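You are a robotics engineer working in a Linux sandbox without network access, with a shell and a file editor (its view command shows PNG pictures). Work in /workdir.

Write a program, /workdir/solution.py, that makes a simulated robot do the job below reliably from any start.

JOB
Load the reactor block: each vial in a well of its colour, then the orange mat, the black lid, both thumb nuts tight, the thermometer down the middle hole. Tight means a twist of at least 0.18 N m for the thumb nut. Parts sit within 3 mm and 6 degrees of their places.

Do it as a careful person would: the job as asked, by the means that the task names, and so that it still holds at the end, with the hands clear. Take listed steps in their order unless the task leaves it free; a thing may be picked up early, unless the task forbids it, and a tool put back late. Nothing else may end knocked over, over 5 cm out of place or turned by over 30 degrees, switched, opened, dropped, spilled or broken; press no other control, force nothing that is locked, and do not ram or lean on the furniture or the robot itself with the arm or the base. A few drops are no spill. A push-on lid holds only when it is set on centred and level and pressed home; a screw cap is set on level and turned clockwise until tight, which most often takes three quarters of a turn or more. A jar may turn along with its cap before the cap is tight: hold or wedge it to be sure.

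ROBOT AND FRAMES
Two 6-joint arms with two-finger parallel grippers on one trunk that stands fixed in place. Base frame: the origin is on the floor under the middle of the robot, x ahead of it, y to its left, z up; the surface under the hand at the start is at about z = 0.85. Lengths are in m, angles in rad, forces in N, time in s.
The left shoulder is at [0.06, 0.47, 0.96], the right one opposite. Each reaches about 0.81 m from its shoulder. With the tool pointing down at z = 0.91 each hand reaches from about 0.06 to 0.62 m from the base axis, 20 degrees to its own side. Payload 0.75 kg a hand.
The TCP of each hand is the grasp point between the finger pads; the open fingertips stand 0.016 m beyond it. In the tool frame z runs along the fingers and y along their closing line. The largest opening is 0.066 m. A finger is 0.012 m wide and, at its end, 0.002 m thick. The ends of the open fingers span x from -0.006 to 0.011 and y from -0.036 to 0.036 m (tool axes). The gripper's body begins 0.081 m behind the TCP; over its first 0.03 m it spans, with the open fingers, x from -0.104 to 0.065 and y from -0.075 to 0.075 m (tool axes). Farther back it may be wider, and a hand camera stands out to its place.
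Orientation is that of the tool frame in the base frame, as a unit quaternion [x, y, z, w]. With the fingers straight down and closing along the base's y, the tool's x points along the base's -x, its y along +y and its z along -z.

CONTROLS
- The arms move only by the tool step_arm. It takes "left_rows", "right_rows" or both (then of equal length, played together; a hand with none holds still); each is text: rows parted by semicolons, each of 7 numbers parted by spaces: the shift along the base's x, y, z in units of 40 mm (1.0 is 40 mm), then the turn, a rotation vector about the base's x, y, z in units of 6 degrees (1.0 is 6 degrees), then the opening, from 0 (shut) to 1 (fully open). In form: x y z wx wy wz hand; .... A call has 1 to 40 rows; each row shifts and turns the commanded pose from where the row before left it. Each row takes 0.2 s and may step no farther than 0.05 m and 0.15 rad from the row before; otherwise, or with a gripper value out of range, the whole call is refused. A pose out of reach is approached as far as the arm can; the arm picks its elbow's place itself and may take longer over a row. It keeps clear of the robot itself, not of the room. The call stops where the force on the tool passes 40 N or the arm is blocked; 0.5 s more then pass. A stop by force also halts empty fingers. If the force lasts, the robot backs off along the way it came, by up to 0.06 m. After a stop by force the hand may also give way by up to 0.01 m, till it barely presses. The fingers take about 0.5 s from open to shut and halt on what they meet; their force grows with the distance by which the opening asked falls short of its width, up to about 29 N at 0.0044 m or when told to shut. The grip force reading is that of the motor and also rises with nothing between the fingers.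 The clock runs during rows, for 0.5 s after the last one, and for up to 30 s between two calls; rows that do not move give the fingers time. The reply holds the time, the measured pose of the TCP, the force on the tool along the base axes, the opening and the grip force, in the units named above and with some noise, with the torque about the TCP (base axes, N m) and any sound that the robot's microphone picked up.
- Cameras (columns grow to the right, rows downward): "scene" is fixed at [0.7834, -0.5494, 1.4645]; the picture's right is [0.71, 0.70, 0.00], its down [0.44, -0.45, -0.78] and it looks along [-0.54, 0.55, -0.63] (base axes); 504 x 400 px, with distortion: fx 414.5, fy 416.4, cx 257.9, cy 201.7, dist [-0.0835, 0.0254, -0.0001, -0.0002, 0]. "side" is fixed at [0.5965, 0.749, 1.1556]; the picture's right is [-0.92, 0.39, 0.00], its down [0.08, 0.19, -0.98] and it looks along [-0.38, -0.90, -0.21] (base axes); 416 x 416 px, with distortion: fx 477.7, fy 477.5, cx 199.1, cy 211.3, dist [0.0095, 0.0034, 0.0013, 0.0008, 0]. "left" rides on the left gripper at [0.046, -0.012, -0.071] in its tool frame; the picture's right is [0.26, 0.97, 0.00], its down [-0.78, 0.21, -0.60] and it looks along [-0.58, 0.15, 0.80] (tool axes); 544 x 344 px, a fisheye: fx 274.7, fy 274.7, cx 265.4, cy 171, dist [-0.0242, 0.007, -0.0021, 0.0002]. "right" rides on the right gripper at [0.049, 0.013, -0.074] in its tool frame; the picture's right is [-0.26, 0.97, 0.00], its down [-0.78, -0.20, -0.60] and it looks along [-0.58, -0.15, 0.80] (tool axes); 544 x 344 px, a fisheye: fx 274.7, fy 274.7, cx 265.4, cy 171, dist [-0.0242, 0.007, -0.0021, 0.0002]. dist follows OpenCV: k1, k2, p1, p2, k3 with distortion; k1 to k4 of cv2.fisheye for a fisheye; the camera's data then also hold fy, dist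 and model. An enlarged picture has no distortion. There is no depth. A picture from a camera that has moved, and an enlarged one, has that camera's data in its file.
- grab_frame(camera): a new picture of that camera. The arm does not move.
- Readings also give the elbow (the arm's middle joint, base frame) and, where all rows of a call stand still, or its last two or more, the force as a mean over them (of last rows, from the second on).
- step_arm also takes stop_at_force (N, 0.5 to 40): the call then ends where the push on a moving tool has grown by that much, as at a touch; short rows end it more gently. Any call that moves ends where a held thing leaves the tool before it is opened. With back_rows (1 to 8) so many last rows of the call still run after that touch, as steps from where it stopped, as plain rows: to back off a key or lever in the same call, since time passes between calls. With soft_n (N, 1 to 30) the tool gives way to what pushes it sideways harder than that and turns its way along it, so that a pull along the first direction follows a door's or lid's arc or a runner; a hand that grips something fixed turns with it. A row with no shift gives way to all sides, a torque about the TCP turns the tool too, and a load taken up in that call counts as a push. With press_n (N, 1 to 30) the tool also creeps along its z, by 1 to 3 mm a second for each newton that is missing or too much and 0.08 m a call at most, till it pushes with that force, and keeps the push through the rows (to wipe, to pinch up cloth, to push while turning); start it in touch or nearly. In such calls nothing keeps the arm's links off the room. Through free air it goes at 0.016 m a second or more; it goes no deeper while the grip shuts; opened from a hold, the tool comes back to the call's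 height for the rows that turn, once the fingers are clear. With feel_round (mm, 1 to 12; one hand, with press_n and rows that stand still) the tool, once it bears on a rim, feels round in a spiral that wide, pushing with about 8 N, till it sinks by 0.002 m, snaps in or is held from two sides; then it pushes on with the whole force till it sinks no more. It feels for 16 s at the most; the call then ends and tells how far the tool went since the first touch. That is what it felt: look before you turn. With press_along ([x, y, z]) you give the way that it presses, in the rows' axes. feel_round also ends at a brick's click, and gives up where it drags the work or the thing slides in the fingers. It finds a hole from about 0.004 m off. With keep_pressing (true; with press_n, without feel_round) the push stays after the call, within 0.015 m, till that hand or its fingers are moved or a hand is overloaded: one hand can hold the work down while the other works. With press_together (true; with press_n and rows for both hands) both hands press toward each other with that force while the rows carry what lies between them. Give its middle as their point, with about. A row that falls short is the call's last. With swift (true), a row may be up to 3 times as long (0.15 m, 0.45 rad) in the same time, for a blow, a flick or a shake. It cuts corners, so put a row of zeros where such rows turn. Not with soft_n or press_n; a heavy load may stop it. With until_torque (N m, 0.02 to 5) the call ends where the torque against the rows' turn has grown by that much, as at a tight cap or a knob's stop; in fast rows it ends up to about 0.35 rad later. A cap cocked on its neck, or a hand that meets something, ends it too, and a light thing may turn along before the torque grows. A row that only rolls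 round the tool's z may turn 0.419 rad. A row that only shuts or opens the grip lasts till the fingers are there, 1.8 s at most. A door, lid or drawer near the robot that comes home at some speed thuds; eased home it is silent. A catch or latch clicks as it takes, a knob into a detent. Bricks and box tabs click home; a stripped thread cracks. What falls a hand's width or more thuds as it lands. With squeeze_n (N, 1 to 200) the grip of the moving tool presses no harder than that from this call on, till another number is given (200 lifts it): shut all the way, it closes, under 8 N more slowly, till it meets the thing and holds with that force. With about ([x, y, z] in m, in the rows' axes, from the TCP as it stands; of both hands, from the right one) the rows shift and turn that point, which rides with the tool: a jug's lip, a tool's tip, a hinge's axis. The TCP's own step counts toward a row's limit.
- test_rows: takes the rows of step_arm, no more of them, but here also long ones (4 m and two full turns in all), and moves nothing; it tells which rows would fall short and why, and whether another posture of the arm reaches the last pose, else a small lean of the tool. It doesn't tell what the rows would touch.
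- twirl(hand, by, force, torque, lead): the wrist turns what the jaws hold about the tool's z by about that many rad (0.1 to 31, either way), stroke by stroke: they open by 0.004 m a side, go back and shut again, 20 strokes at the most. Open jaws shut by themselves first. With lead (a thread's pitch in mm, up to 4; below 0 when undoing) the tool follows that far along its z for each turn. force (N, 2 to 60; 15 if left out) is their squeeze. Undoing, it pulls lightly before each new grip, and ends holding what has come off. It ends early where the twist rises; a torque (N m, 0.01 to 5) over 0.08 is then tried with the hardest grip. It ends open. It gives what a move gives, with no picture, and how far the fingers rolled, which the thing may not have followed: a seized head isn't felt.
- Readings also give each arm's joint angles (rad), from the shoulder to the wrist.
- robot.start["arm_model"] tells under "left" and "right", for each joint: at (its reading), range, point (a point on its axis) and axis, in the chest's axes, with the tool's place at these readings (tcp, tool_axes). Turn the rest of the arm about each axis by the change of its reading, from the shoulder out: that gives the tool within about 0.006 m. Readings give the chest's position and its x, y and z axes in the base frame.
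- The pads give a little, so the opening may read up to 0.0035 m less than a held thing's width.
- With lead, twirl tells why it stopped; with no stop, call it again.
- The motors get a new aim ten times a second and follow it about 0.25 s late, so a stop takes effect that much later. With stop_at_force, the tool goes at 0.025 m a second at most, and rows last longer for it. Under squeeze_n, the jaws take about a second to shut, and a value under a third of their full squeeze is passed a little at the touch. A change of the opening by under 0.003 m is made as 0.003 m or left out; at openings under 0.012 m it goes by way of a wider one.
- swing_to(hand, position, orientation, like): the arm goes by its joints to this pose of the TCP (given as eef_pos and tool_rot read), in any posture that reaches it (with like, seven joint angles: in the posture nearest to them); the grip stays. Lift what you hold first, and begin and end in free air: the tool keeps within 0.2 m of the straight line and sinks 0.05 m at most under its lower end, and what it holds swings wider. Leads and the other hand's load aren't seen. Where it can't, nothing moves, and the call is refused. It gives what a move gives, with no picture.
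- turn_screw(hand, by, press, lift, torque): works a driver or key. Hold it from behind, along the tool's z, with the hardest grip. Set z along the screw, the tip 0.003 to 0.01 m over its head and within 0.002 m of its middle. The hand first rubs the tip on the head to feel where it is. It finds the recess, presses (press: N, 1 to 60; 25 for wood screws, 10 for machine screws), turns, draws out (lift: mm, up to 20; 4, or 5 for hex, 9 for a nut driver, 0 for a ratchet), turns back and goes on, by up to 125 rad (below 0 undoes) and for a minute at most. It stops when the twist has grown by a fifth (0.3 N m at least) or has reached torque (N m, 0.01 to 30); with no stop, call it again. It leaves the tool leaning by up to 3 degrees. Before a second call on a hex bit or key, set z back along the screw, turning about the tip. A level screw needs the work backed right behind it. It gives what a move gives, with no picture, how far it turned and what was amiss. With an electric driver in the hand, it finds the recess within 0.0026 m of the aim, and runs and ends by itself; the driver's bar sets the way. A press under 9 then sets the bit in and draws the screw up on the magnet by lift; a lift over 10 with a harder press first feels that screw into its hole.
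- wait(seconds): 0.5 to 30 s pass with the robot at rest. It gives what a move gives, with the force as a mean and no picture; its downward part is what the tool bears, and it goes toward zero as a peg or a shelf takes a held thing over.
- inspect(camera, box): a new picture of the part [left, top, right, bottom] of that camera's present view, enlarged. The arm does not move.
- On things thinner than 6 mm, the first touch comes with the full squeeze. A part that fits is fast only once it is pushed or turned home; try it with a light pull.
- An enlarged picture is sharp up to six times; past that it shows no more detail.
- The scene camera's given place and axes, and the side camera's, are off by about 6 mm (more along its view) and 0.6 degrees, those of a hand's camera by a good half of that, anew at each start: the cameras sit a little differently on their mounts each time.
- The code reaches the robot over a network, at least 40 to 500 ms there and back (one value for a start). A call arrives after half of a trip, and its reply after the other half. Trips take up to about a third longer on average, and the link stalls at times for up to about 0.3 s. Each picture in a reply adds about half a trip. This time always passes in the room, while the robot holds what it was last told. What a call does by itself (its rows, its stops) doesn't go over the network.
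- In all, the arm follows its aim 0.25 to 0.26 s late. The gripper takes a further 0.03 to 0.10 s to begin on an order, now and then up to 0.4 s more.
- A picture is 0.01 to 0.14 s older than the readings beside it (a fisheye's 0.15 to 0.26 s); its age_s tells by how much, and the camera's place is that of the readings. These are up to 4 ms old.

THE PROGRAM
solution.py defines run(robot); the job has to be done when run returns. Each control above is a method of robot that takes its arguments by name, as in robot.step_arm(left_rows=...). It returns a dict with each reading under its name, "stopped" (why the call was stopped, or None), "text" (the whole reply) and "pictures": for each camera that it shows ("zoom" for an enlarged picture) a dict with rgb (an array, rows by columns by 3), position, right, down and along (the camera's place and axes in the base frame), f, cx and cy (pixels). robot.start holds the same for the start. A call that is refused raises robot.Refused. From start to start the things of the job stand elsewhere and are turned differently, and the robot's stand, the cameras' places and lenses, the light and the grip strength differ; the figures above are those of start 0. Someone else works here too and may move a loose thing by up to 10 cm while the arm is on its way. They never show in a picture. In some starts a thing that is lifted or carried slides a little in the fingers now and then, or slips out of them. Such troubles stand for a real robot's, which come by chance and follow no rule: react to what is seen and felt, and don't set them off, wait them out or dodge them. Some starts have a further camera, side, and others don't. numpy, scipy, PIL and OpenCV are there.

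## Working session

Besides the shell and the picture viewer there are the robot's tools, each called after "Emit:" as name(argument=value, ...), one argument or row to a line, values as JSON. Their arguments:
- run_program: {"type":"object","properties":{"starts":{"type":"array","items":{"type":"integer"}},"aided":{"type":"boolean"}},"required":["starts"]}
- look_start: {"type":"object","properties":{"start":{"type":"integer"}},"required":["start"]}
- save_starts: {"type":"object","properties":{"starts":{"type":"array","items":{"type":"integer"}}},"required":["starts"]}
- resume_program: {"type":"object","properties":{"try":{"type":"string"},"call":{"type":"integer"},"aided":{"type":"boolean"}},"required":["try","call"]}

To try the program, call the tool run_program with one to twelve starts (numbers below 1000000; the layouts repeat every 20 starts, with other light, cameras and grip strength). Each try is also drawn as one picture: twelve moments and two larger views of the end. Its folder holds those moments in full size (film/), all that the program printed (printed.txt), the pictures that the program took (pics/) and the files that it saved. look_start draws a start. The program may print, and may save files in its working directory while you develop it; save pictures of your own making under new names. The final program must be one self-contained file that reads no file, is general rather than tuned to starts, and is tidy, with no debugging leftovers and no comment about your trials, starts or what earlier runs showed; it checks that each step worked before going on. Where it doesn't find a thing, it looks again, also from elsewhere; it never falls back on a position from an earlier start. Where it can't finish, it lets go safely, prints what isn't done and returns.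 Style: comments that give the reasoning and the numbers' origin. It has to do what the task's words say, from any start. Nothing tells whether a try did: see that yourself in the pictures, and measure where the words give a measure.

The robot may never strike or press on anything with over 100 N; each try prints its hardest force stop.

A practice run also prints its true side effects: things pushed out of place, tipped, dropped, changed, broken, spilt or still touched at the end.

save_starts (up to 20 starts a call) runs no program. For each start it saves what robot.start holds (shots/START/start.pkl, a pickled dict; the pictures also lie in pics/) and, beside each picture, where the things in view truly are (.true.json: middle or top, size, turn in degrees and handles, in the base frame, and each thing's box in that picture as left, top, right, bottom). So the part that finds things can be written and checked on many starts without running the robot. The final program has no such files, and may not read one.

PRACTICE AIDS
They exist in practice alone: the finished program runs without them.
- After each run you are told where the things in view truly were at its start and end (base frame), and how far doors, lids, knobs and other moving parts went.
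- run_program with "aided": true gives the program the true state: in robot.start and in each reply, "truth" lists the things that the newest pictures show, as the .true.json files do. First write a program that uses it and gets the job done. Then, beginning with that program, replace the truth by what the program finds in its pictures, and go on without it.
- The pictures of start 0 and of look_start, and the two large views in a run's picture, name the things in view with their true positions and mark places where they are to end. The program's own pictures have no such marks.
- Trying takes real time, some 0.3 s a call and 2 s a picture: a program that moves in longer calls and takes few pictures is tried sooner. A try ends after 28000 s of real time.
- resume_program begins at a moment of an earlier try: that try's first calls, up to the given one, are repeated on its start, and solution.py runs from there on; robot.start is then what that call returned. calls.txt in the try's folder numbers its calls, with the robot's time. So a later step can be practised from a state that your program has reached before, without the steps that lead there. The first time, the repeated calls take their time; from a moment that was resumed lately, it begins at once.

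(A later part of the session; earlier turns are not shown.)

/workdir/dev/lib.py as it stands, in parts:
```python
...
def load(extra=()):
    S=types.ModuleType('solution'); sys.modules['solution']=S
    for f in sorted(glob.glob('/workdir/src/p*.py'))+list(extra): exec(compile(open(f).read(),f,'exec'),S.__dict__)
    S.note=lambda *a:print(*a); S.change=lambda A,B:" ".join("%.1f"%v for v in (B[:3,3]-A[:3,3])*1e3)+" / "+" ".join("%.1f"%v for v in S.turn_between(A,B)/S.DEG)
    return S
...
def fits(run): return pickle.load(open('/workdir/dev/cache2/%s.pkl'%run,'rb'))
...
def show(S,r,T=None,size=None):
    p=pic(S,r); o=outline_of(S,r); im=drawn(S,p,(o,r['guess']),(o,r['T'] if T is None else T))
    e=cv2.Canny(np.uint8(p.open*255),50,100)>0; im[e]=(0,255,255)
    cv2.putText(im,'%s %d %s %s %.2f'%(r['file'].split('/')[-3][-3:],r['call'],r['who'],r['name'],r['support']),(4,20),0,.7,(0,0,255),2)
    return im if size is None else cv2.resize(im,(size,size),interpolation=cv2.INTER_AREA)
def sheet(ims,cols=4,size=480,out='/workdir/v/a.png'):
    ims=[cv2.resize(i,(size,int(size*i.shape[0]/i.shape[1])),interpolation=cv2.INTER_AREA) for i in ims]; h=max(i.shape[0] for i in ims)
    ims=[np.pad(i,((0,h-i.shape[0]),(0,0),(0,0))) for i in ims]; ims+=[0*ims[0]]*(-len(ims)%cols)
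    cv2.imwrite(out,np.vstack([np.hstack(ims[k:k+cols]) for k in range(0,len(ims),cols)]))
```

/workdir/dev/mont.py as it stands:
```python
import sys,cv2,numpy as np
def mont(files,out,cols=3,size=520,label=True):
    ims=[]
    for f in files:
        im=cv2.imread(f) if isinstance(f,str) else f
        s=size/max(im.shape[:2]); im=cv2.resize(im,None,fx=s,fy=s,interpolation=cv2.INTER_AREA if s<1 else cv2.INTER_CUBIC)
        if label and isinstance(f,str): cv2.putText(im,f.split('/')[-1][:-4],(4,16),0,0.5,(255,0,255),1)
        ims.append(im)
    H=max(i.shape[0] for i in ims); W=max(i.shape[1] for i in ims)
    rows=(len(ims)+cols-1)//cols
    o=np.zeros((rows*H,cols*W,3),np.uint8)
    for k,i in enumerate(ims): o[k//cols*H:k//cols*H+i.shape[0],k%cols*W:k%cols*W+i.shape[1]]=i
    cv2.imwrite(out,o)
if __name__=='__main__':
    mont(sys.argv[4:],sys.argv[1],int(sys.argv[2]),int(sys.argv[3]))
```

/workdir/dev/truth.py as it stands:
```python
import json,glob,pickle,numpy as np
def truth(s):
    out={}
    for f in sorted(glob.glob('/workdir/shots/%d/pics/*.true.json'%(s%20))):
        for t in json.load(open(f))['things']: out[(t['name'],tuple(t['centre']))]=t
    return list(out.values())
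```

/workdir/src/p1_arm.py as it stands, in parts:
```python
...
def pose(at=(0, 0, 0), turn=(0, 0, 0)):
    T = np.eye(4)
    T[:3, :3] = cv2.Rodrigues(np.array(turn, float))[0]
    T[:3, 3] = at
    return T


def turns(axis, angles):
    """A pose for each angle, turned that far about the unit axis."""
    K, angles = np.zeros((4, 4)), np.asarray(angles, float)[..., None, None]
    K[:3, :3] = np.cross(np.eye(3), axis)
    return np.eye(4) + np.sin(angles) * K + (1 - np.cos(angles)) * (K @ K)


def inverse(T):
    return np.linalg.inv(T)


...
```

```bash
cd /workdir; cat src/p3_calibrate.py; ls runs/023_start312; cat runs/023_start312/printed.txt; grep -n "CHECKPOINT" runs/023_start312/notes.txt
```

```text
# ---------------------------------------------------------------- calibrating the arms
# The readings are some degrees off, far too much for these fits. The block's ten rings and the
# rack's ten holes are exact grids on level faces, so views of them show each arm's errors.


class Grid:
    """Two rows of five round marks on a level face. Its pose is their middle, x along the rows."""

    pose = None

    def __init__(self):
        self.marks = self.pitch * np.array([[i, j, 0] for j in (-0.5, 0.5) for i in range(-2, 3)])

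    def outline(self, eye):
        return [(np.vstack([circle(self.radius, 0, mark[:2], 20) for mark in self.marks]), self.feature)]

    def spot(self, picture):
        """The grid's pose, the marks that show and their places, if it is anywhere in the picture."""
        rgb, seen = picture.from_above(self.height)
        level, r = self.feature(rgb), self.radius / MM
        score = ring_mean(level, self.inside / MM, r) - ring_mean(level, r + 1, r + 3)
        if self.inside:
            score = np.minimum(score, ring_mean(level, self.inside / MM, r) - ring_mean(level, 0, self.inside / MM - 1))
        else:  # the block's wells are dark too, but have coloured rims
            score *= ring_mean(vividness(rgb) > 0.25, 0, 25) < 0.1
        met, spots = match(self.marks, peaks(score * (ring_mean(seen, 0, r + 3) > 0.99), self.faintest))
        if len(met) < 7 or np.ptp(self.marks[met, 0]) < np.ptp(self.marks[:, 0]):
            return None  # without both end columns, it could be a column off
        found = level_pose(self.marks[met], spots, self.height)
        return found, self.marks[met], picture.project(np.c_[spots, np.full(len(spots), self.height)])

    def search(self, pictures):
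        """Finds the grid afresh. Gives the sightings that agree: (picture, grid, marks, places)."""
        found = [(picture, *spot) for picture in pictures if (spot := self.spot(picture))]
        if found:
            middles = np.array([T[:3, 3] for _, T, _, _ in found])
            T = found[np.argmin(norm(middles - middles[:, None]).sum(1))][1]
            self.pose = T if T[:3, 0] @ self.lengthwise > 0 else T @ turns(Z, np.pi)
        return [(picture, self, marks * np.sign(T[:3, 0] @ self.pose[:3, 0]), uv)
                for picture, T, marks, uv in found if norm(T[:3, 3] - self.pose[:3, 3]) < 0.08]

    def trace(self, pictures):
        """The same, finer, by the marks' edges near where they are expected."""
        sightings = []
        for picture in pictures:
            marks = self.marks[picture.shows(carry(self.pose, self.marks))]
            if len(marks) >= 5:
                T, support = fit(self.outline, self.pose, [picture], [4 * MM] * 3 + [2 * DEG] * 3)
                if support > 0.6:
                    sightings.append((picture, self, marks, picture.project(carry(T, marks))))
        return sightings


def fingertip_outline(eye, opening=FULL_OPENING):
    """The last 25 mm of the open fingers as the hand's camera sees them; slopes as measured."""
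    curves = []
    for side in (-1, 1):
        def corner(x, y, up):
            return np.array([x * MM, side * (opening / 2 + y * MM), TIP - up * MM])
        curves += [segment(corner(8.67, 2.53, 2), corner(12.97, 13.18, 25), [1, side, 0], 12),
                   segment(corner(7.3, 0, 0), corner(-0.7, 0, 0), [0, -side, 0], 6),
                   segment(corner(-2.38, 0.2, 2), corner(-10.73, 2.5, 25), [0, -side, 0], 12)]
    return [(np.vstack(curves), darkness)]


def find_fingertips(pictures):
    """Where the corners of the open fingertips lie in the arm's camera, whose place on its mount
    may be over a centimetre off. In the mean of several pictures the fingers stand out sharp."""
    mean = copy.copy(pictures[0])
    mean.rgb = np.mean([p.rgb for p in pictures], 0)
    curve = fingertip_outline(None)[0][0]
    shifts = np.mgrid[-12:13, -12:13, -24:25:2].reshape(3, -1).T * MM @ mean.camera[:3, :3].T
    inside, outside = (mean.sample(mean.project(shifts[:, None] + carry(mean.tool, curve[:, :3] + d * unit(curve[:, 6:]))),
                                   darkness(mean.rgb)) for d in (-MM, MM))
    guess = shifted(mean.tool, shifts[np.argmax((inside - outside).sum(1))])
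    T, support = fit(fingertip_outline, guess, [mean], [4 * MM] * 3 + [0.5 * DEG] * 3, (2 * MM, MM, MM), hidden=False)
    if support < 0.7:
        raise Trouble(f"the {mean.arm.side} camera doesn't show its fingertips")
    corners = np.array([[x * MM, side * FULL_OPENING / 2, TIP] for x in (-1.7, 8.3) for side in (-1, 1)])
    return mean, corners, mean.project(carry(T, corners))


def adjust(arms, tips, sightings):
    """Finds the arms' errors and the grids' poses that best explain the fingertips' places and
    the sightings (picture, grid, marks, places). Gives each sighting's miss in pixels."""
    grids = list({id(s[1]): s[1] for s in sightings}.values())
    size = len(ERROR_SIZE)

    def unpack(x):
        errors = {arm: x[k * size:(k + 1) * size] * ERROR_SIZE for k, arm in enumerate(arms)}
        moves = x[len(arms) * size:].reshape(-1, 3)
        return errors, {g: g.pose @ pose([0.02 * m[0], 0.02 * m[1], 0], 0.1 * m[2] * Z) for g, m in zip(grids, moves)}

    cameras = {}

    def misses(x):
        errors, poses = unpack(x)
        out = []
        for picture, grid, marks, uv in sightings:
            key = (picture, errors[picture.arm].tobytes())
            if key not in cameras:
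                cameras[key] = picture.arm.tool_at(picture.q, errors[picture.arm]) @ picture.arm.camera_in_tool(errors[picture.arm])
            out.append((picture.project(carry(poses[grid], marks), cameras[key]) - uv).ravel())
        return out + [4 * (p.project(corners, p.arm.camera_in_tool(errors[p.arm])) - uv).ravel() for p, corners, uv in tips]

    def cost(x):  # good to half a pixel; large misses count less than squared
        miss = np.concatenate(misses(x)) / 0.5
        return np.r_[miss / (1 + miss**2 / 4) ** 0.25, x]

    x = least_squares(cost, np.concatenate([arm.errors / ERROR_SIZE for arm in arms] + [np.zeros(3 * len(grids))]),
                      diff_step=None, ftol=1e-3, max_nfev=25).x
    left_over = [np.sqrt(np.mean(m**2)) for m in misses(x)[:len(sightings)]]
    errors, poses = unpack(x)
    for arm in arms:
        arm.errors = errors[arm]
    for grid in grids:
        grid.pose = poses[grid]
    return np.array(left_over)


def calibrate(arms, grids, pictures):
    """Calibrates both arms from whole pictures taken with open fingers. True if they all agree."""
    tips = [find_fingertips([p for p in pictures if p.arm is arm]) for arm in arms]
    for method in (Grid.search, Grid.search, Grid.trace, Grid.trace):
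        sightings = [found for grid in grids for found in method(grid, pictures)]
        if len({grid for _, grid, _, _ in sightings}) < len(grids):
            return False
        misses = adjust(arms, tips, sightings)
        for picture in pictures:
            picture.locate()
    good = [(p.arm, g) for (p, g, _, _), miss in zip(sightings, misses) if miss < 0.8]
    note("cal", [[good.count((a, g)) for g in grids] for a in arms], np.round(np.sort(misses)[-3:], 2), round(np.median(misses), 2))  # DEV
    return all(sum(a is arm for a, _ in good) >= 6 for arm in arms) and len(good) > 0.85 * len(sightings)


# Views for the survey, as the right arm takes them (the left one mirrors them): at the grid on
# its own side or the other one, a shift from there, heading, lean, roll (degrees) and distance.
# They turn every joint widely, and between them they cover the bench.
SURVEY = [(0, (0, 0), 10, -15, 0, 0.32), (0, (0, 0), -40, 0, -15, 0.23), (0, (0, 0), 0, 10, 20, 0.21),
          (0, (0, 0), 60, 0, 0, 0.24), (0, (0, 0), 110, -10, -10, 0.26), (0, (0, 0), 40, 30, 0, 0.24),
          (0, (-0.1, 0.14), 20, -20, 0, 0.26), (0, (0.1, 0.14), 10, -5, 0, 0.27),
          (1, (0, 0), 15, 0, 20, 0.3), (1, (0, 0), 75, 5, 0, 0.3)]


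def view_pose(arm, point, heading, lean, roll, distance):
    """A tool pose that shows the point just over the fingertips (20 degrees off the tool's axis).
    If that is out of reach, the view comes more and more from the arm's own side."""
    for give in np.linspace(0, 1, 11):
        T = tool_pose((0, 0, 0), heading + give * (arm.bearing(point) - heading),
                      lean + give * (35 * DEG - lean), roll * (1 - give))
        sight = arm.mount[:3, 3] + (distance + 0.15 * give) * np.array([-np.sin(20 * DEG), 0, np.cos(20 * DEG)])
        T[:3, 3] = point - T[:3, :3] @ sight
        T[2, 3] += max(SAFE_HEIGHT + 0.02 - arm.lowest(T), 0)
        if arm.room(T) > 0.03:
            return T
    return None
calls.txt
cp_down.pkl
cp_p1.pkl
cp_p10.pkl
cp_p11.pkl
cp_p12.pkl
cp_p13.pkl
cp_p14.pkl
cp_p2.pkl
cp_p3.pkl
cp_p4.pkl
cp_p5.pkl
cp_p6.pkl
cp_p7.pkl
cp_p8.pkl
cp_p9.pkl
cp_tight.pkl
film
film.png
log.pkl
notes.txt
pics
printed.txt
solution.py
Looking again: the thumb nut doesn't go in.
Looking again: the block isn't where it was.
Looking again: the block isn't where it was.
Looking again: the block isn't where it was.
Looking again: the block isn't where it was.
Gave up: the block isn't where it was. Not done: the thermometer.
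30:126 227 CHECKPOINT p1
50:161 282 CHECKPOINT p2
69:201 341 CHECKPOINT p3
88:242 409 CHECKPOINT p4
118:307 521 CHECKPOINT p5
146:370 636 CHECKPOINT p6
177:432 752 CHECKPOINT p7
210:498 872 CHECKPOINT p8
244:567 1002 CHECKPOINT p9
273:627 1109 CHECKPOINT p10
292:662 1170 CHECKPOINT p11
307:694 1221 CHECKPOINT p12
401:972 1681 CHECKPOINT p13
453:1077 1906 CHECKPOINT p14
485:1138 2038 CHECKPOINT down
533:1222 2200 CHECKPOINT tight
545:1288 2298 CHECKPOINT tight
550:1339 2383 CHECKPOINT tight
555:1386 2462 CHECKPOINT tight
560:1435 2543 CHECKPOINT tight
```

```bash
cd /workdir; awk '/CHECKPOINT p12/,/CHECKPOINT down/' runs/023_start312/notes.txt | grep -v "  aim\|turned\|gauge\|nudge" | cut -c1-170 | head -90
```

```text
694 1221 CHECKPOINT p12
703 1240 close thumb nut 0.94 1 [0.525 0.018 0.879]
703 1240 route thumb nut right to goal cost 10.9 2.6 4.3 lean [31, 30]
710 1264 check thumb nut 0.71 -0.6 -0.3 -2.0 / 0.9 0.3 0.0
716 1275 grip thumb nut 0.0257 31.9 -0.4 1.2 0.7 / 0.3 0.2 0.2
721 1279 load thumb nut 0.71 0.6 -2.2 -0.4 / 2.3 0.6 1.3 pad [ 0.3 -0.4  9.1]
727 1299 load thumb nut 0.68 3.1 -1.2 0.5 / 5.6 12.7 1.4 pad [-0.5 -1.3  8.6] 0.64 0.63 0.62 0.68
729 1300 mark 0.82 -0.4 -1.1 -0.1 / -0.0 -0.0 0.0
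740 1321 rim 0 6.5 1.2 1.5 6.4 / 0.6 0.3 -0.1
744 1325 load thumb nut 0.73 -0.1 -0.4 -0.2 / 1.3 -0.9 0.3 pad [-0.4 -1.4  8.5]
746 1326 mark 1.0 0.2 -0.2 0.0 / -0.0 -0.0 0.0
751 1335 rim 1 6.5 -0.6 0.7 6.6 / -0.1 0.3 -0.1
755 1340 load thumb nut 0.74 -0.1 -0.3 -0.0 / 1.0 -0.1 0.3 pad [-0.3 -1.5  8.6]
757 1341 mark 1.0 -0.1 -0.0 0.0 / -0.0 -0.0 0.0
767 1360 rim 2 6.5 2.4 2.6 6.8 / 0.6 -0.0 -0.4
771 1364 load thumb nut 0.76 -0.1 -0.1 0.1 / 0.4 -0.2 0.1 pad [-0.3 -1.5  8.7]
774 1366 mark 0.97 -0.1 0.1 0.0 / -0.0 -0.0 0.0
780 1377 rim 3 6.4 1.7 1.5 6.6 / 0.0 0.2 -0.0
785 1383 load thumb nut 0.79 -0.1 -0.5 -0.1 / 1.8 -0.6 0.5 pad [-0.1 -1.7  8.8]
788 1385 mark 1.0 0.4 0.3 0.0 / -0.0 -0.0 0.0
799 1406 rim 4 6.2 0.7 1.3 6.6 / 0.8 0.1 -0.1
803 1410 load thumb nut 0.74 -0.1 0.4 0.3 / -1.3 -0.1 -0.5 pad [-0.2 -1.5  8.9]
805 1411 mark 1.0 0.2 -0.5 -0.0 / -0.0 -0.0 0.0
811 1422 rim 5 5.9 1.0 2.8 6.1 / 0.0 -0.4 0.4
812 1424 TROUBLE the thumb nut doesn't go in
820 1438 set down 2.8 0.8 -1.8 0.8 / 0.3 -0.1 0.1
906 1558 find block 0.76 0.1 2.0 -0.3 / 0.0 0.1 0.0
906 1558 thermometer 0.89 0.9 0.1 0.8 / 0.3 -0.8 -0.0
906 1558 fits thumb nut [(0.9, 1), (0.88, 1), (0.55, 0), (0.47, 0)]
915 1581 close thumb nut 0.97 1 [0.373 0.034 0.878]
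925 1596 close thumb nut 0.97 1 [0.287 0.013 0.861]
933 1609 close thumb nut 0.97 1 [0.373 0.034 0.878]
933 1609 route thumb nut right to goal cost 5.5 1.1 0.5 lean [10, 10]
939 1629 check thumb nut 0.77 -1.1 -0.3 -2.1 / 0.2 1.0 -0.0
947 1643 grip thumb nut 0.0242 32.2 -0.7 -1.2 -2.4 / 0.5 0.1 -0.2
951 1647 load thumb nut 0.77 0.7 0.6 -2.1 / 1.0 1.1 0.2 pad [-1.2 -0.6  4.4]
958 1662 load thumb nut 0.98 0.0 0.3 -0.9 / -0.6 -2.3 -0.1 pad [-1.4 -0.4  3.4]
961 1664 mark 0.95 -0.6 -1.7 0.1 / 0.0 -0.0 -0.0
965 1673 rim 0 -0.2 -0.2 -0.2 -0.2 / -0.6 0.5 -0.1
968 1677 deeper 3.4
972 1681 CHECKPOINT p13
972 1681 stroke right 23 0.0
983 1704 grip thumb nut 0.0257 31.7 -0.4 0.2 -0.5 / 0.1 -0.1 -0.1
993 1726 grip thumb nut 0.0242 32.5 -1.3 -0.5 1.1 / -0.0 0.1 0.2
1002 1747 grip thumb nut 0.0257 32.0 -0.3 0.4 -1.5 / 0.0 -0.0 0.0
1011 1767 grip thumb nut 0.0257 31.8 -0.6 -0.2 0.8 / 0.2 -0.3 0.0
1021 1789 grip thumb nut 0.0242 32.0 -0.8 -0.2 -0.4 / -0.1 -0.4 0.2
1029 1808 grip thumb nut 0.0257 32.6 -1.2 -0.4 0.2 / 0.0 0.1 0.1
1043 1840 close thumb nut 0.96 1 [0.287 0.013 0.861]
1043 1840 route thumb nut right to goal cost 4.1 0.1 0.0 lean [1, 0]
1049 1860 check thumb nut 0.76 -0.8 -1.3 -1.4 / -0.1 -0.7 -0.0
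1053 1867 grip thumb nut 0.0242 32.1 -0.2 1.4 0.4 / 0.2 -0.5 0.0
1056 1870 load thumb nut 0.75 -0.1 -1.2 -1.3 / -0.1 0.6 -0.0 pad [0.7 0.5 8.1]
1063 1886 load thumb nut 0.82 -0.4 -0.3 0.1 / 1.7 -2.7 0.0 pad [0.8 0.5 8.3]
1065 1888 mark 1.0 0.2 0.7 -0.0 / 0.0 0.0 -0.0
1070 1897 rim 0 1.1 -0.3 -1.0 1.1 / 0.2 0.6 0.2
1073 1902 deeper 2.7
1077 1906 CHECKPOINT p14
1077 1906 stroke right 22 0.0
1086 1923 grip thumb nut 0.0257 31.7 -0.6 -0.5 1.1 / 0.1 0.1 -0.2
1094 1941 grip thumb nut 0.0254 32.4 -0.4 0.2 0.4 / -0.1 -0.3 0.6
1103 1961 grip thumb nut 0.0254 31.4 -0.1 -0.0 1.5 / 0.5 -0.5 0.5
1111 1979 grip thumb nut 0.0242 32.2 -1.5 0.2 0.8 / 0.1 -0.1 0.0
1122 2001 grip thumb nut 0.0242 31.8 -0.8 -0.3 0.1 / 0.4 -0.3 -0.1
1132 2023 grip thumb nut 0.0242 31.9 0.5 0.4 -0.6 / 0.5 -0.4 0.2
1138 2038 CHECKPOINT down
```

```bash
cd /workdir; cat > dev/k1.py <<'E'
from lib import *
S=load(); run=sys.argv[1]; calls=[int(c) for c in sys.argv[2:]]
R=fits(run); ims=[]
for c in calls:
    rs=[r for r in R if r['call']==c]
    if not rs: print('none',c); continue
    r=max(rs,key=lambda r:r['support']); ims.append(show(S,r))
    print(c,r['who'],r['name'],(r['T'][:3,3]*1e3).round(1),'axis',r['T'][:3,2].round(3),[(t['name'],t['centre'],t.get('tilt')) for t in r['truth'] or [] if t['name'] in(r['name'],'reactor block')])
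sheet(ims,3 if len(ims)<=6 else 4,544 if len(ims)<=6 else 450)
E
python3 dev/k1.py 023_start312 710 721 727 729 744 803
```

```text
710 check thumb nut [524.2  17.6 866.9] axis [-0.   -0.02  1.  ] [('reactor block', [0.435, -0.231, 0.891], 0), ('thumb nut', [0.291, 0.01, 0.858], 0), ('thumb nut', [0.529, 0.012, 0.876], 0)]
721 measure_load thumb nut [522.7  19.2 892.6] axis [ 0.02 -0.06  1.  ] [('reactor block', [0.435, -0.231, 0.891], 0), ('thumb nut', [0.291, 0.01, 0.858], 0), ('thumb nut', [0.528, 0.013, 0.901], 2)]
727 measure_load thumb nut [ 460.6 -338.3  947. ] axis [ 0.15 -0.19  0.97] [('reactor block', [0.435, -0.231, 0.891], 0), ('thumb nut', [0.291, 0.01, 0.858], 0), ('thumb nut', [0.463, -0.345, 0.956], 2)]
729 sight_mark stud_outline [ 454.7 -313.8  932.6] axis [0. 0. 1.] [('reactor block', [0.435, -0.231, 0.891], 0)]
744 measure_load thumb nut [ 461.8 -343.   944.9] axis [0.02 0.02 1.  ] [('reactor block', [0.435, -0.231, 0.891], 0), ('thumb nut', [0.291, 0.01, 0.858], 0), ('thumb nut', [0.463, -0.348, 0.954], 16)]
803 measure_load thumb nut [ 466.6 -342.6  948.5] axis [-0.03 -0.    1.  ] [('reactor block', [0.435, -0.231, 0.891], 0), ('thumb nut', [0.291, 0.01, 0.858], 0), ('thumb nut', [0.467, -0.347, 0.958], 17)]
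```

View /workdir/v/a.png

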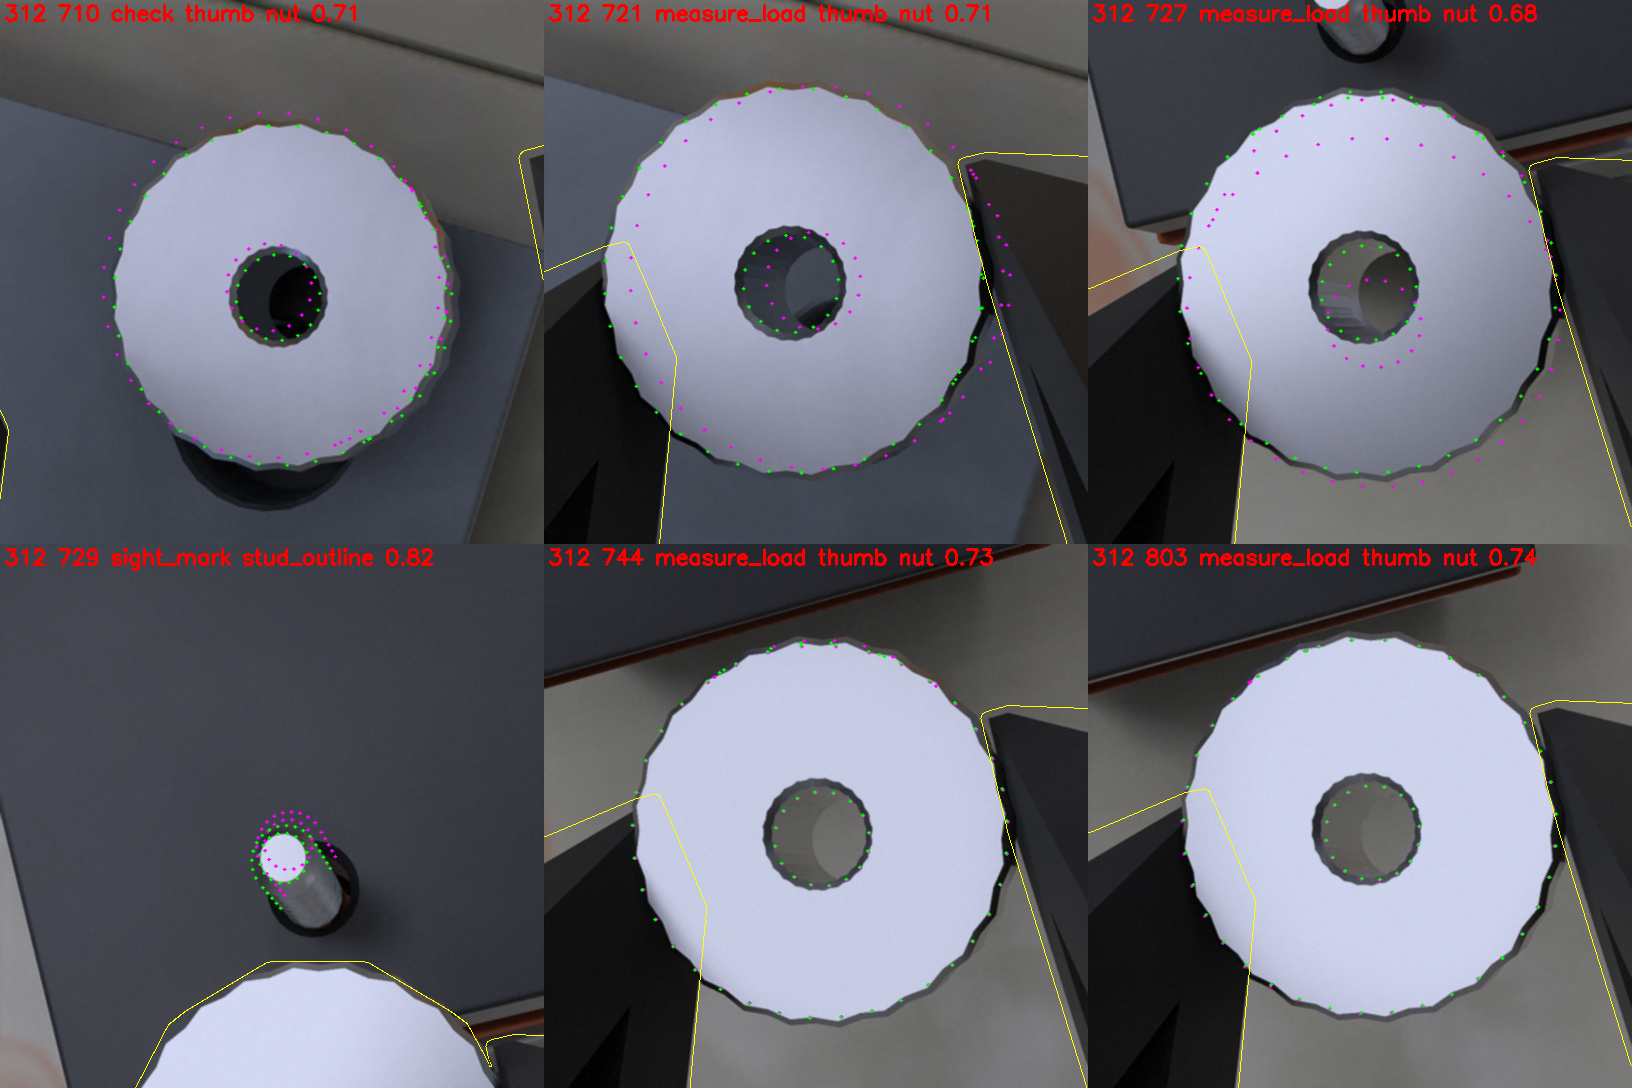

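```bash
cd /workdir; for s in 301 302 307 317 318; do echo == $s; awk '/CHECKPOINT p11/,/CHECKPOINT p12/' runs/023_start$s/notes.txt | grep -v "nudge" | awk '/  aim/{l=$0;next}{if(l)print l;l="";print}' | cut -c1-130 | head -60; done
```

```text
== 301
625 1099 CHECKPOINT p11
625 1099 route black lid right to goal cost 5.2 0.1 1.1 lean [6, 5]
629 1104 check black lid 0.96 -0.0 0.3 0.1 / -0.5 -0.2 -0.1
630 1106   aim 0 [[-0.4, 0.1], [-0.4, 0.1]] 15.3 q3 1.75
632 1110 grip black lid 0.058 20.8 0.1 0.6 0.0 / 0.0 -0.2 0.1
636 1114 load black lid 0.78 -1.4 -0.3 0.1 / 1.3 -0.0 -0.1 pad [-0.8  0.1  5. ]
640 1118 load black lid 0.91 -0.3 -0.0 0.0 / -0.2 0.1 0.0 pad [-1.1  0.2  5. ]
643 1120 block 0.8 -1.4 0.8 1.2 / -0.0 -0.0 0.2
646 1125   aim 0 [[0.2, 0.4], [-0.1, 0.4]] -0.8 q3 1.11
649 1129 rim 0 5.2 -0.4 -1.0 5.2 / 0.1 -0.0 -0.3
654 1135 load black lid 0.91 0.1 0.0 -0.0 / -0.1 0.3 -0.0 pad [-1.1  0.2  5. ]
656 1136 block 0.83 -0.3 -0.1 -0.0 / 0.0 0.0 0.1
659 1141   aim 0 [[-0.2, 0.4], [0.2, 0.4]] 1.2 q3 1.11
662 1145 rim 1 4.2 0.6 0.2 4.3 / -0.2 0.0 0.3
667 1152 load black lid 0.9 -0.0 0.0 0.0 / 0.0 -0.4 0.0 pad [-1.1  0.1  5. ]
669 1153 block 0.85 -0.1 -0.0 0.1 / -0.1 -0.0 -0.1
674 1162   aim 2 [[0.2, 0.4], [0.4, 0.4]] 3.3 q3 1.1
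677 1166 rim 2 5.0 -1.6 0.4 5.0 / 0.2 0.5 0.1
683 1173 load black lid 0.9 0.0 0.0 -0.0 / -0.2 0.5 -0.0 pad [-1.1  0.1  5. ]
687 1175 block 0.83 0.0 0.3 0.1 / 0.0 0.0 0.0
693 1186   aim 3 [[0.2, 0.4], [0.2, 0.4]] 4.0 q3 1.11
696 1190 rim 3 4.8 -0.2 -0.4 6.6 / -0.5 0.2 -0.1
703 1198 load black lid 0.9 0.0 -0.0 0.0 / -0.0 -0.3 0.0 pad [-1.   0.2  5.1]
705 1199 block 0.83 0.1 -0.1 -0.2 / -0.1 0.0 -0.1
709 1206   aim 1 [[-0.2, 0.0], [0.3, 0.1]] 6.9 q3 1.1
711 1210 rim 4 0.3 0.9 0.8 0.3 / -0.7 0.7 0.4
713 1213   slide 9 2.2 1.3 0.4 2.2 / 0.6 -0.6 -0.2
716 1217   slide 0 8.5 1.9 0.2 8.6 / 0.9 -0.5 -0.2
721 1224 load black lid 0.71 -0.8 -0.2 -1.7 / -0.9 -6.8 -0.3 pad [-1.3  0.4  3.4] 0.71 0.5 0.37 0.46
724 1226 block 0.67 0.3 0.5 -0.2 / 0.0 0.1 -0.0
733 1242   aim 5 [[-0.6, -0.4], [0.0, -0.4]] 3.9 q3 0.98
735 1245 rim 5 -0.3 0.7 0.0 -0.3 / -0.1 0.6 -0.0
736 1247   slide 9 0.2 1.6 0.3 0.2 / 0.3 0.0 -0.3
737 1249   slide 0 0.2 0.3 0.0 0.2 / 0.0 -0.5 -0.3
744 1257 confirm black lid 0.71 1.5 -0.7 -2.1 / -0.1 0.3 -0.4
744 1257 CHECKPOINT p12
== 302
687 1194 CHECKPOINT p11
687 1194 route black lid right to goal cost 18.9 10.5 4.4 lean [6, 5]
691 1199 check black lid 1.0 -0.2 0.9 0.4 / -0.3 0.0 0.1
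693 1203   aim 1 [[-0.9, -0.0], [-0.9, -0.2]] 16.0 q3 1.79
695 1207 grip black lid 0.0576 32.9 1.1 -0.5 1.2 / 0.3 -0.3 -0.3
698 1210 load black lid 0.82 -1.0 0.8 -0.8 / -0.8 0.9 0.2 pad [-16.4   0.2   7.1]
702 1220 load black lid 0.76 9.1 -1.0 -3.6 / 6.7 -2.3 -0.1 pad [-6.8  0.4  4.9]
705 1222 block 0.83 0.9 0.0 -0.9 / -0.0 0.1 0.3
711 1232   aim 3 [[0.4, -0.3], [-0.1, -0.3]] 6.7 q3 1.42
714 1237 rim 0 10.6 0.6 1.0 10.8 / 0.0 -0.2 0.2
719 1243 load black lid 0.93 -7.1 1.0 3.3 / -6.3 -0.1 -0.0 pad [-14.1   0.    7.7]
721 1244 block 0.83 0.1 0.0 -0.5 / -0.1 0.1 -0.1
727 1255   aim 3 [[-0.3, -0.2], [-0.3, -0.2]] 7.6 q3 1.29
730 1260 rim 1 6.8 0.6 0.7 6.9 / -0.4 0.5 0.6
735 1266 load black lid 0.77 8.1 -1.0 -3.2 / 6.4 -2.5 0.3 pad [-5.6  0.3  5.3]
737 1267 block 0.84 0.2 -0.0 0.4 / 0.1 -0.0 0.1
742 1276   aim 2 [[-0.4, -0.1], [-0.4, -0.1]] 7.5 q3 1.45
745 1281 rim 2 10.3 0.4 0.2 10.5 / -0.2 0.4 -0.0
751 1287 load black lid 0.92 -8.0 0.9 2.5 / -6.1 -0.2 -0.4 pad [-13.6  -0.    7.7]
753 1289 block 0.84 0.2 0.0 -0.2 / -0.1 0.0 -0.2
763 1307   aim 7 [[-0.4, 0.7], [-0.1, 0.7]] 3.3 q3 1.35
764 1309 rim 3 1.4 -1.3 -0.2 1.4 / -0.4 0.2 -0.1
765 1311   slide 10 -2.3 -0.6 0.4 -2.2 / 0.0 0.2 -0.1
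766 1313   slide 0 1.2 -1.2 0.0 1.2 / 0.1 -0.0 -0.2
772 1320 confirm black lid 0.79 -1.0 -1.1 1.0 / -0.0 -0.4 -0.1
772 1320 CHECKPOINT p12
== 307
1049 1966 CHECKPOINT p11
1049 1966 route black lid right to goal cost 4.4 0.0 0.4 lean [1, 0]
1053 1973 check black lid 1.0 -0.2 -1.0 0.6 / -0.3 0.1 0.1
1054 1975   aim 0 [[0.8, -0.3], [0.8, -0.5]] 16.2 q3 1.81
1056 1979 grip black lid 0.058 33.9 -1.0 0.1 0.7 / 0.0 0.1 -0.3
1057 1982 TROUBLE the right arm stopped: stopped in row 7 (right hand): the held thing left the tool; the commanded pose is now th
1137 2103 find block 0.92 0.3 0.5 -0.3 / 0.1 0.2 0.0
1137 2103 plate black lid 0.98 1.1 -5.5 -1.0 / 0.4 0.5 -0.5
1137 2103 thermometer 0.9 1.7 -0.2 0.5 / 0.2 -0.9 0.0
1137 2103 fits thumb nut [(0.87, 1), (0.84, 1), (0.55, 0), (0.53, 0)]
1144 2127 close thumb nut 0.96 1 [0.368 0.149 0.879]
1150 2139 close thumb nut 0.82 1 [0.431 0.19  0.862]
1150 2139 route black lid right to goal cost 4.4 0.0 0.4 lean [1, 0]
1157 2155 check black lid 0.97 -0.7 0.6 0.4 / -0.4 -0.1 0.0
1159 2159   aim 1 [[0.5, -0.2], [0.5, -0.3]] 16.4 q3 1.78
1161 2163 grip black lid 0.0578 33.3 -0.2 0.7 0.7 / 0.2 0.2 0.1
1166 2168 load black lid 0.91 -1.0 0.2 0.3 / 0.2 0.1 -0.0 pad [-0.3  0.   6. ]
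1171 2179 load black lid 0.65 -0.1 0.6 -1.2 / -0.3 0.9 0.4 pad [-0.5 -0.5  4.7] 0.3 0.63 0.29 0.31
1174 2181 block 1.0 0.2 -0.0 -0.0 / 0.3 -0.0 0.4
1179 2191   aim 2 [[-0.4, -0.0], [0.2, -0.1]] 3.8 q3 1.25
1181 2195 rim 0 0.2 0.2 -2.0 0.2 / -0.9 0.7 -0.4
1183 2199   slide 9 2.0 -0.0 -1.6 2.0 / 0.0 0.1 -0.7
1186 2203   slide 0 10.5 0.2 -1.4 10.7 / 0.5 -0.4 -0.6
1191 2211 load black lid 0.74 0.3 -0.5 1.1 / -0.0 -8.9 -0.2 pad [0.7 0.  5.8]
1194 2213 block 0.96 0.6 -0.1 -0.2 / 0.2 0.0 0.2
1200 2224   aim 2 [[-0.4, 0.0], [-0.0, 0.0]] 4.8 q3 1.4
1203 2229 rim 1 5.3 -0.3 -0.3 5.3 / -0.3 -0.0 -0.1
1208 2236 load black lid 0.86 -0.4 -0.0 -0.0 / -0.3 -0.7 -0.0 pad [0.3 0.  5.8]
1211 2238 block 0.93 -0.1 -0.0 0.6 / 0.2 -0.1 0.1
1217 2250   aim 3 [[0.5, 0.3], [0.5, 0.3]] 5.1 q3 1.41
1219 2254 rim 2 0.7 -1.3 -1.1 0.7 / -0.6 0.7 -0.3
1220 2256   slide 9 -0.4 -0.7 -0.7 -0.4 / -0.1 0.5 -0.6
1221 2258   slide 0 1.2 -0.8 -0.8 1.2 / -0.1 0.1 -0.7
1227 2266 confirm black lid 0.8 -0.4 -0.3 -1.3 / -0.8 -0.1 -0.6
1227 2266 CHECKPOINT p12
== 317
2158 3441 CHECKPOINT p11
2158 3441 route black lid right to goal cost 8.9 0.8 4.1 lean [21, 20]
2162 3447 check black lid 0.95 -0.5 2.0 0.8 / -0.6 0.1 0.0
2164 3451   aim 1 [[-0.9, -0.3], [-0.9, -0.4]] 15.3 q3 1.67
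2166 3454 grip black lid 0.058 33.0 0.6 0.6 0.3 / -0.0 -0.5 -0.0
2169 3457 load black lid 0.93 -0.5 -0.7 0.1 / -1.5 0.0 0.7 pad [0.1 0.1 5.2]
2174 3462 load black lid 0.99 -0.1 -0.0 -0.1 / -0.7 0.1 0.2 pad [-0.   0.1  5. ]
2176 3464 block 0.81 -0.9 0.0 0.8 / -0.1 -0.1 0.0
2181 3473   aim 2 [[-0.1, -0.1], [0.5, -0.1]] 12.3 q3 0.96
2183 3476 rim 0 -2.9 0.1 0.4 -2.9 / -0.7 0.9 -0.4
2186 3480   slide 8 2.9 0.2 -0.2 2.7 / 0.9 0.1 -0.7
2189 3484   slide 0 9.2 0.9 -0.0 9.2 / 0.8 -0.4 -1.1
2195 3492 load black lid 0.92 -0.9 -0.1 0.3 / 1.2 -6.7 -0.9 pad [-0.4  0.1  5.1]
2197 3493 block 0.83 -0.4 0.3 0.4 / 0.1 -0.1 0.0
2202 3502   aim 1 [[-0.3, -0.0], [-0.3, 0.0]] 1.4 q3 0.77
2204 3506 rim 1 -0.6 0.8 0.3 -0.6 / 0.1 0.6 -0.2
2206 3509   slide 9 0.4 -1.0 0.0 0.4 / 0.3 -0.0 -0.2
2208 3512   slide 0 -1.7 0.1 0.1 -1.7 / -0.3 0.1 0.0
2217 3522 confirm black lid 0.75 -0.1 0.2 -2.0 / -0.2 0.1 -0.0
2217 3522 CHECKPOINT p12
== 318
725 1379 CHECKPOINT p11
725 1379 route black lid right to goal cost 7.2 0.3 2.9 lean [15, 15]
729 1390 check black lid 0.99 -0.5 -1.7 -0.2 / -0.1 -0.2 0.0
731 1395   aim 1 [[-0.2, -0.1], [-0.2, 0.1]] 15.4 q3 1.46
733 1399 grip black lid 0.0578 26.7 -0.1 0.1 1.2 / 0.2 -0.2 0.2
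736 1402 load black lid 0.97 -0.5 -0.0 0.1 / -0.6 0.0 0.2 pad [ 0.6 -0.1  6.1]
740 1413 load black lid 0.97 0.0 -0.0 -0.0 / -0.0 0.0 0.0 pad [ 0.6 -0.2  6.1]
743 1416 block 0.83 -0.9 0.3 0.1 / 0.1 -0.1 0.0
751 1433   aim 5 [[0.5, -0.0], [0.7, -0.0]] 9.0 q3 0.97
753 1437 rim 0 -0.2 0.2 0.7 -0.2 / -0.8 0.4 -0.1
754 1439   slide 9 -2.2 0.1 0.7 -2.2 / 0.2 -0.2 -0.1
757 1444   slide 0 3.1 -1.6 0.5 3.2 / 0.2 0.1 -0.0
762 1452 load black lid 0.96 -0.0 0.0 0.1 / 0.1 -0.4 -0.1 pad [ 0.6 -0.1  6.2]
764 1454 block 0.85 -1.3 -1.2 -0.1 / 0.1 -0.1 0.3
767 1461   aim 0 [[-0.3, -0.1], [-0.1, -0.1]] 7.0 q3 0.99
769 1465 rim 1 -0.4 -0.3 1.0 -0.4 / -0.3 0.3 -0.2
770 1467   slide 9 0.2 -0.1 0.8 0.2 / 0.1 -0.1 -0.1
772 1471   slide 0 0.7 -0.2 1.1 0.7 / 0.1 0.2 -0.2
779 1481 confirm black lid 0.77 0.1 0.7 -1.6 / -0.2 0.3 0.0
779 1481 CHECKPOINT p12
```

```bash
cd /workdir; cat > dev/k2.py <<'E'
from lib import *
S=load()
for run in sorted(os.listdir('runs')):
    if not run.startswith('023'): continue
    R=fits(run); N=[l.split() for l in open('runs/%s/notes.txt'%run) if l[0].isdigit()]
    for i,r in enumerate(R):
        if r['who']=='sight_block' and r['load'] in(10,11):
            top=r['block'] if r['load']==10 else r['poses'][10]
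            B=r['T']@S.inverse(top)@r['block']; P=r['tool']@r['held']
            D={t['name']:t for t in r['truth']}; nm='seal mat' if r['load']==10 else 'reactor lid'
            if nm not in D or 'reactor block' not in D: print(run,r['call'],'no truth'); continue
            b,p=D['reactor block'],D[nm]
            def rel(B,P):
                M=S.inverse(B)@P
                if M[0,0]<0: M=M@S.turns(S.Z,np.pi)
                return np.r_[M[:2,3]*1e3,np.degrees(np.arctan2(M[1,0],M[0,0]))]
            Bt=S.pose(b['centre'],b['yaw']*S.DEG*S.Z); Pt=S.pose(p['centre'],p['yaw']*S.DEG*S.Z)
            if Bt[:3,0]@B[:3,0]<0: Bt=Bt@S.turns(S.Z,np.pi)
            nxt=[(x[2],x[4]) for x in N if int(x[0])>r['call'] and x[2] in('rim','slide','block','confirm')][:3]
            out=[]
            for k,v in nxt:
                if k in('block','confirm'): break
                out.append(v)
            M=rel(top,r['block'])
            print(run[-3:],r['call'],nm[-3:],'%.2f'%r['support'],'err',(rel(B,P)-rel(Bt,Pt)).round(1),'mat vs block',M.round(1),'tilt',round(np.degrees(np.arccos(P[2,2])),1),p['tilt'],b['yaw'],out)
E
python3 dev/k2.py
```

```text
301 601 mat 0.90 err [ 2.5 -1.4  0.2] mat vs block [0. 0. 0.] tilt 1.0 2 -88.0 ['-1.3', '0.7', '0.1']
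301 643 lid 0.80 err [ 1.9 -2.4 -1. ] mat vs block [0.5 0.  0.3] tilt 0.4 0 -88.0 ['5.2']
301 656 lid 0.83 err [ 2.8 -2.7 -0.8] mat vs block [0.5 0.  0.3] tilt 0.1 1 -88.0 ['4.2']
301 669 lid 0.85 err [ 2.3 -3.  -1. ] mat vs block [0.5 0.  0.3] tilt 0.4 1 -88.0 ['5.0']
301 687 lid 0.83 err [ 1.8 -2.9 -1. ] mat vs block [0.5 0.  0.3] tilt 0.3 0 -88.0 ['4.8']
301 705 lid 0.83 err [ 2.2 -2.1 -0.2] mat vs block [0.5 0.  0.3] tilt 0.3 1 -88.0 ['0.3', '2.2', '8.5']
301 724 lid 0.67 err [ 2.1 -1.1 -0.7] mat vs block [0.5 0.  0.3] tilt 6.4 8 -88.0 ['-0.3', '0.2', '0.2']
302 669 mat 0.99 err [-0.4  0.2 -0. ] mat vs block [ 0.  0. -0.] tilt 0.5 1 92.0 ['-0.9', '-1.9', '-0.3']
302 705 lid 0.83 err [ 7.2  2.3 -0.7] mat vs block [ 0.4 -0.7 -0.1] tilt 6.4 1 92.0 ['10.6']
302 721 lid 0.83 err [-0.7  1.4  0.4] mat vs block [ 0.4 -0.7 -0.1] tilt 6.7 6 92.0 ['6.8']
302 737 lid 0.84 err [ 8.5  2.6 -0.8] mat vs block [ 0.4 -0.7 -0.1] tilt 6.7 1 92.0 ['10.3']
302 753 lid 0.84 err [0.5 0.8 0.2] mat vs block [ 0.4 -0.7 -0.1] tilt 6.4 6 92.0 ['1.4', '-2.3', '1.2']
304 673 mat 1.00 err [-1.4  0.3  0.4] mat vs block [ 0. -0. -0.] tilt 1.2 1 -89.0 ['0.8', '-0.4', '0.6']
304 703 lid 0.83 err [-0.4 -0.6  0.2] mat vs block [-0.2 -0.2  0.1] tilt 0.3 0 -89.0 ['1.2', '-1.6', '0.6']
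305 674 mat 0.98 err [-1.5 -0.   0.1] mat vs block [ 0.  0. -0.] tilt 0.7 1 -90.0 ['-1.6', '1.4', '-2.2']
305 714 lid 0.83 err [ 1.1 -0.2  0.3] mat vs block [-0.4 -0.2 -0.1] tilt 0.8 1 -90.0 ['-0.4', '-0.0', '0.5']
307 1031 mat 0.96 err [-1.8  0.5  0.3] mat vs block [-0.  0.  0.] tilt 1.7 2 -97.0 ['-0.7', '-1.4', '1.4']
307 1174 lid 1.00 err [-1.4  0.3 -1.1] mat vs block [0.5 0.1 0.1] tilt 1.6 1 -97.0 ['0.2', '2.0', '10.5']
307 1194 lid 0.96 err [-1.   1.1 -0.2] mat vs block [0.5 0.1 0.1] tilt 9.1 9 -97.0 ['5.3']
307 1211 lid 0.93 err [-0.2  0.5 -0.2] mat vs block [0.5 0.1 0.1] tilt 0.5 0 -97.0 ['0.7', '-0.4', '1.2']
309 635 mat 1.00 err [ 0.1  0.2 -0.3] mat vs block [0. 0. 0.] tilt 0.3 0 -88.0 ['-1.5', '-2.9', '0.3']
309 676 lid 0.81 err [ 0.9 -1.2 -1. ] mat vs block [ 0.1 -0.2 -0. ] tilt 0.4 1 -88.0 ['-0.1', '-0.7', '0.2']
312 646 mat 1.00 err [ 0.9 -0.   0.2] mat vs block [ 0. -0.  0.] tilt 0.3 0 103.0 ['0.3', '-0.0', '0.1']
312 682 lid 0.96 err [-1.5  0.6  0.1] mat vs block [-0.7  0.1 -0.2] tilt 0.3 0 103.0 ['0.3', '-1.5', '1.0']
313 590 mat 1.00 err [-0.3 -0.1 -0.1] mat vs block [ 0.  0. -0.] tilt 0.2 0 -90.0 ['4.6']
313 604 mat 1.00 err [-1.2  0.   0.3] mat vs block [ 0. -0.  0.] tilt 0.9 0 -90.0 ['5.5']
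313 621 mat 1.00 err [ 2.3 -0.3 -0.4] mat vs block [0. 0. 0.] tilt 0.4 0 -90.0 ['-0.6', '1.3', '6.7']
313 643 mat 1.00 err [ 0.2  0.1 -0.4] mat vs block [-0.  0.  0.] tilt 9.8 9 -90.0 ['-2.6', '0.5', '-4.0']
313 682 lid 0.85 err [ 1.1 -1.2 -0.1] mat vs block [0.  0.1 0.1] tilt 0.1 0 -90.0 ['0.8', '-0.7', '0.9']
316 590 mat 0.99 err [-0.4  0.6  0. ] mat vs block [-0.  0. -0.] tilt 0.8 1 -103.0 ['0.5', '1.1', '-1.2']
316 628 lid 0.81 err [-0.4  0.1 -0.1] mat vs block [-0.9  0.5  0.1] tilt 0.6 1 -103.0 ['0.4', '0.8', '0.7']
317 1888 mat 0.00 err [ 0.4 -0.9  0. ] mat vs block [0. 0. 0.] tilt 1.1 1 -90.0 []
317 2007 mat 0.00 err [0.6 0.2 0. ] mat vs block [ 0. -0. -0.] tilt 0.5 1 -90.0 []
317 2142 mat 0.75 err [ 0.8 -1.4 -0.9] mat vs block [ 0.  0. -0.] tilt 0.6 0 -90.0 ['-0.6', '-1.4', '-0.1']
317 2176 lid 0.81 err [ 2.  -1.6 -0.1] mat vs block [-0.  -0.1 -0.1] tilt 0.2 0 -90.0 ['-2.9', '2.9', '9.2']
317 2197 lid 0.83 err [ 2.4 -1.6 -0.9] mat vs block [-0.  -0.1 -0.1] tilt 6.3 7 -90.0 ['-0.6', '0.4', '-1.7']
318 709 mat 0.99 err [-0.4 -0.5  0.4] mat vs block [ 0.  0. -0.] tilt 0.5 0 -90.0 ['0.8', '-2.1', '-1.9']
318 743 lid 0.83 err [ 2.3 -1.6 -0.5] mat vs block [-0.3  0.6  0. ] tilt 0.5 0 -90.0 ['-0.2', '-2.2', '3.1']
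318 764 lid 0.85 err [ 2.3 -0.7 -0. ] mat vs block [-0.3  0.6  0. ] tilt 0.9 1 -90.0 ['-0.4', '0.2', '0.7']
319 695 mat 0.99 err [-0.4 -0.3  0.3] mat vs block [-0.  0.  0.] tilt 0.8 1 -98.0 ['1.3', '-0.7', '-0.1']
319 730 lid 0.78 err [-0.3 -0.8 -0.1] mat vs block [-1.2 -0.2 -0.3] tilt 0.1 0 -98.0 ['-0.7', '-0.8', '1.3']
```

```bash
cd /workdir; cat > dev/k3.py <<'E'
from lib import *
S=load(); ims=[]; C={}
for a in sys.argv[1:]:
    run,c=a.split(':'); run=run if '_' in run else '023_start'+run
    R=C.setdefault(run,None) or fits(run); C[run]=R
    r=max((r for r in R if r['call']==int(c)),key=lambda r:r['support']); ims.append(show(S,r))
n=len(ims); sheet(ims,2 if n<=4 else 3 if n<=6 else 4,800 if n<=4 else 544 if n<=6 else 450)
E
python3 dev/k3.py 301:643 317:2176 301:601 302:702
```

```text
(no output)
```

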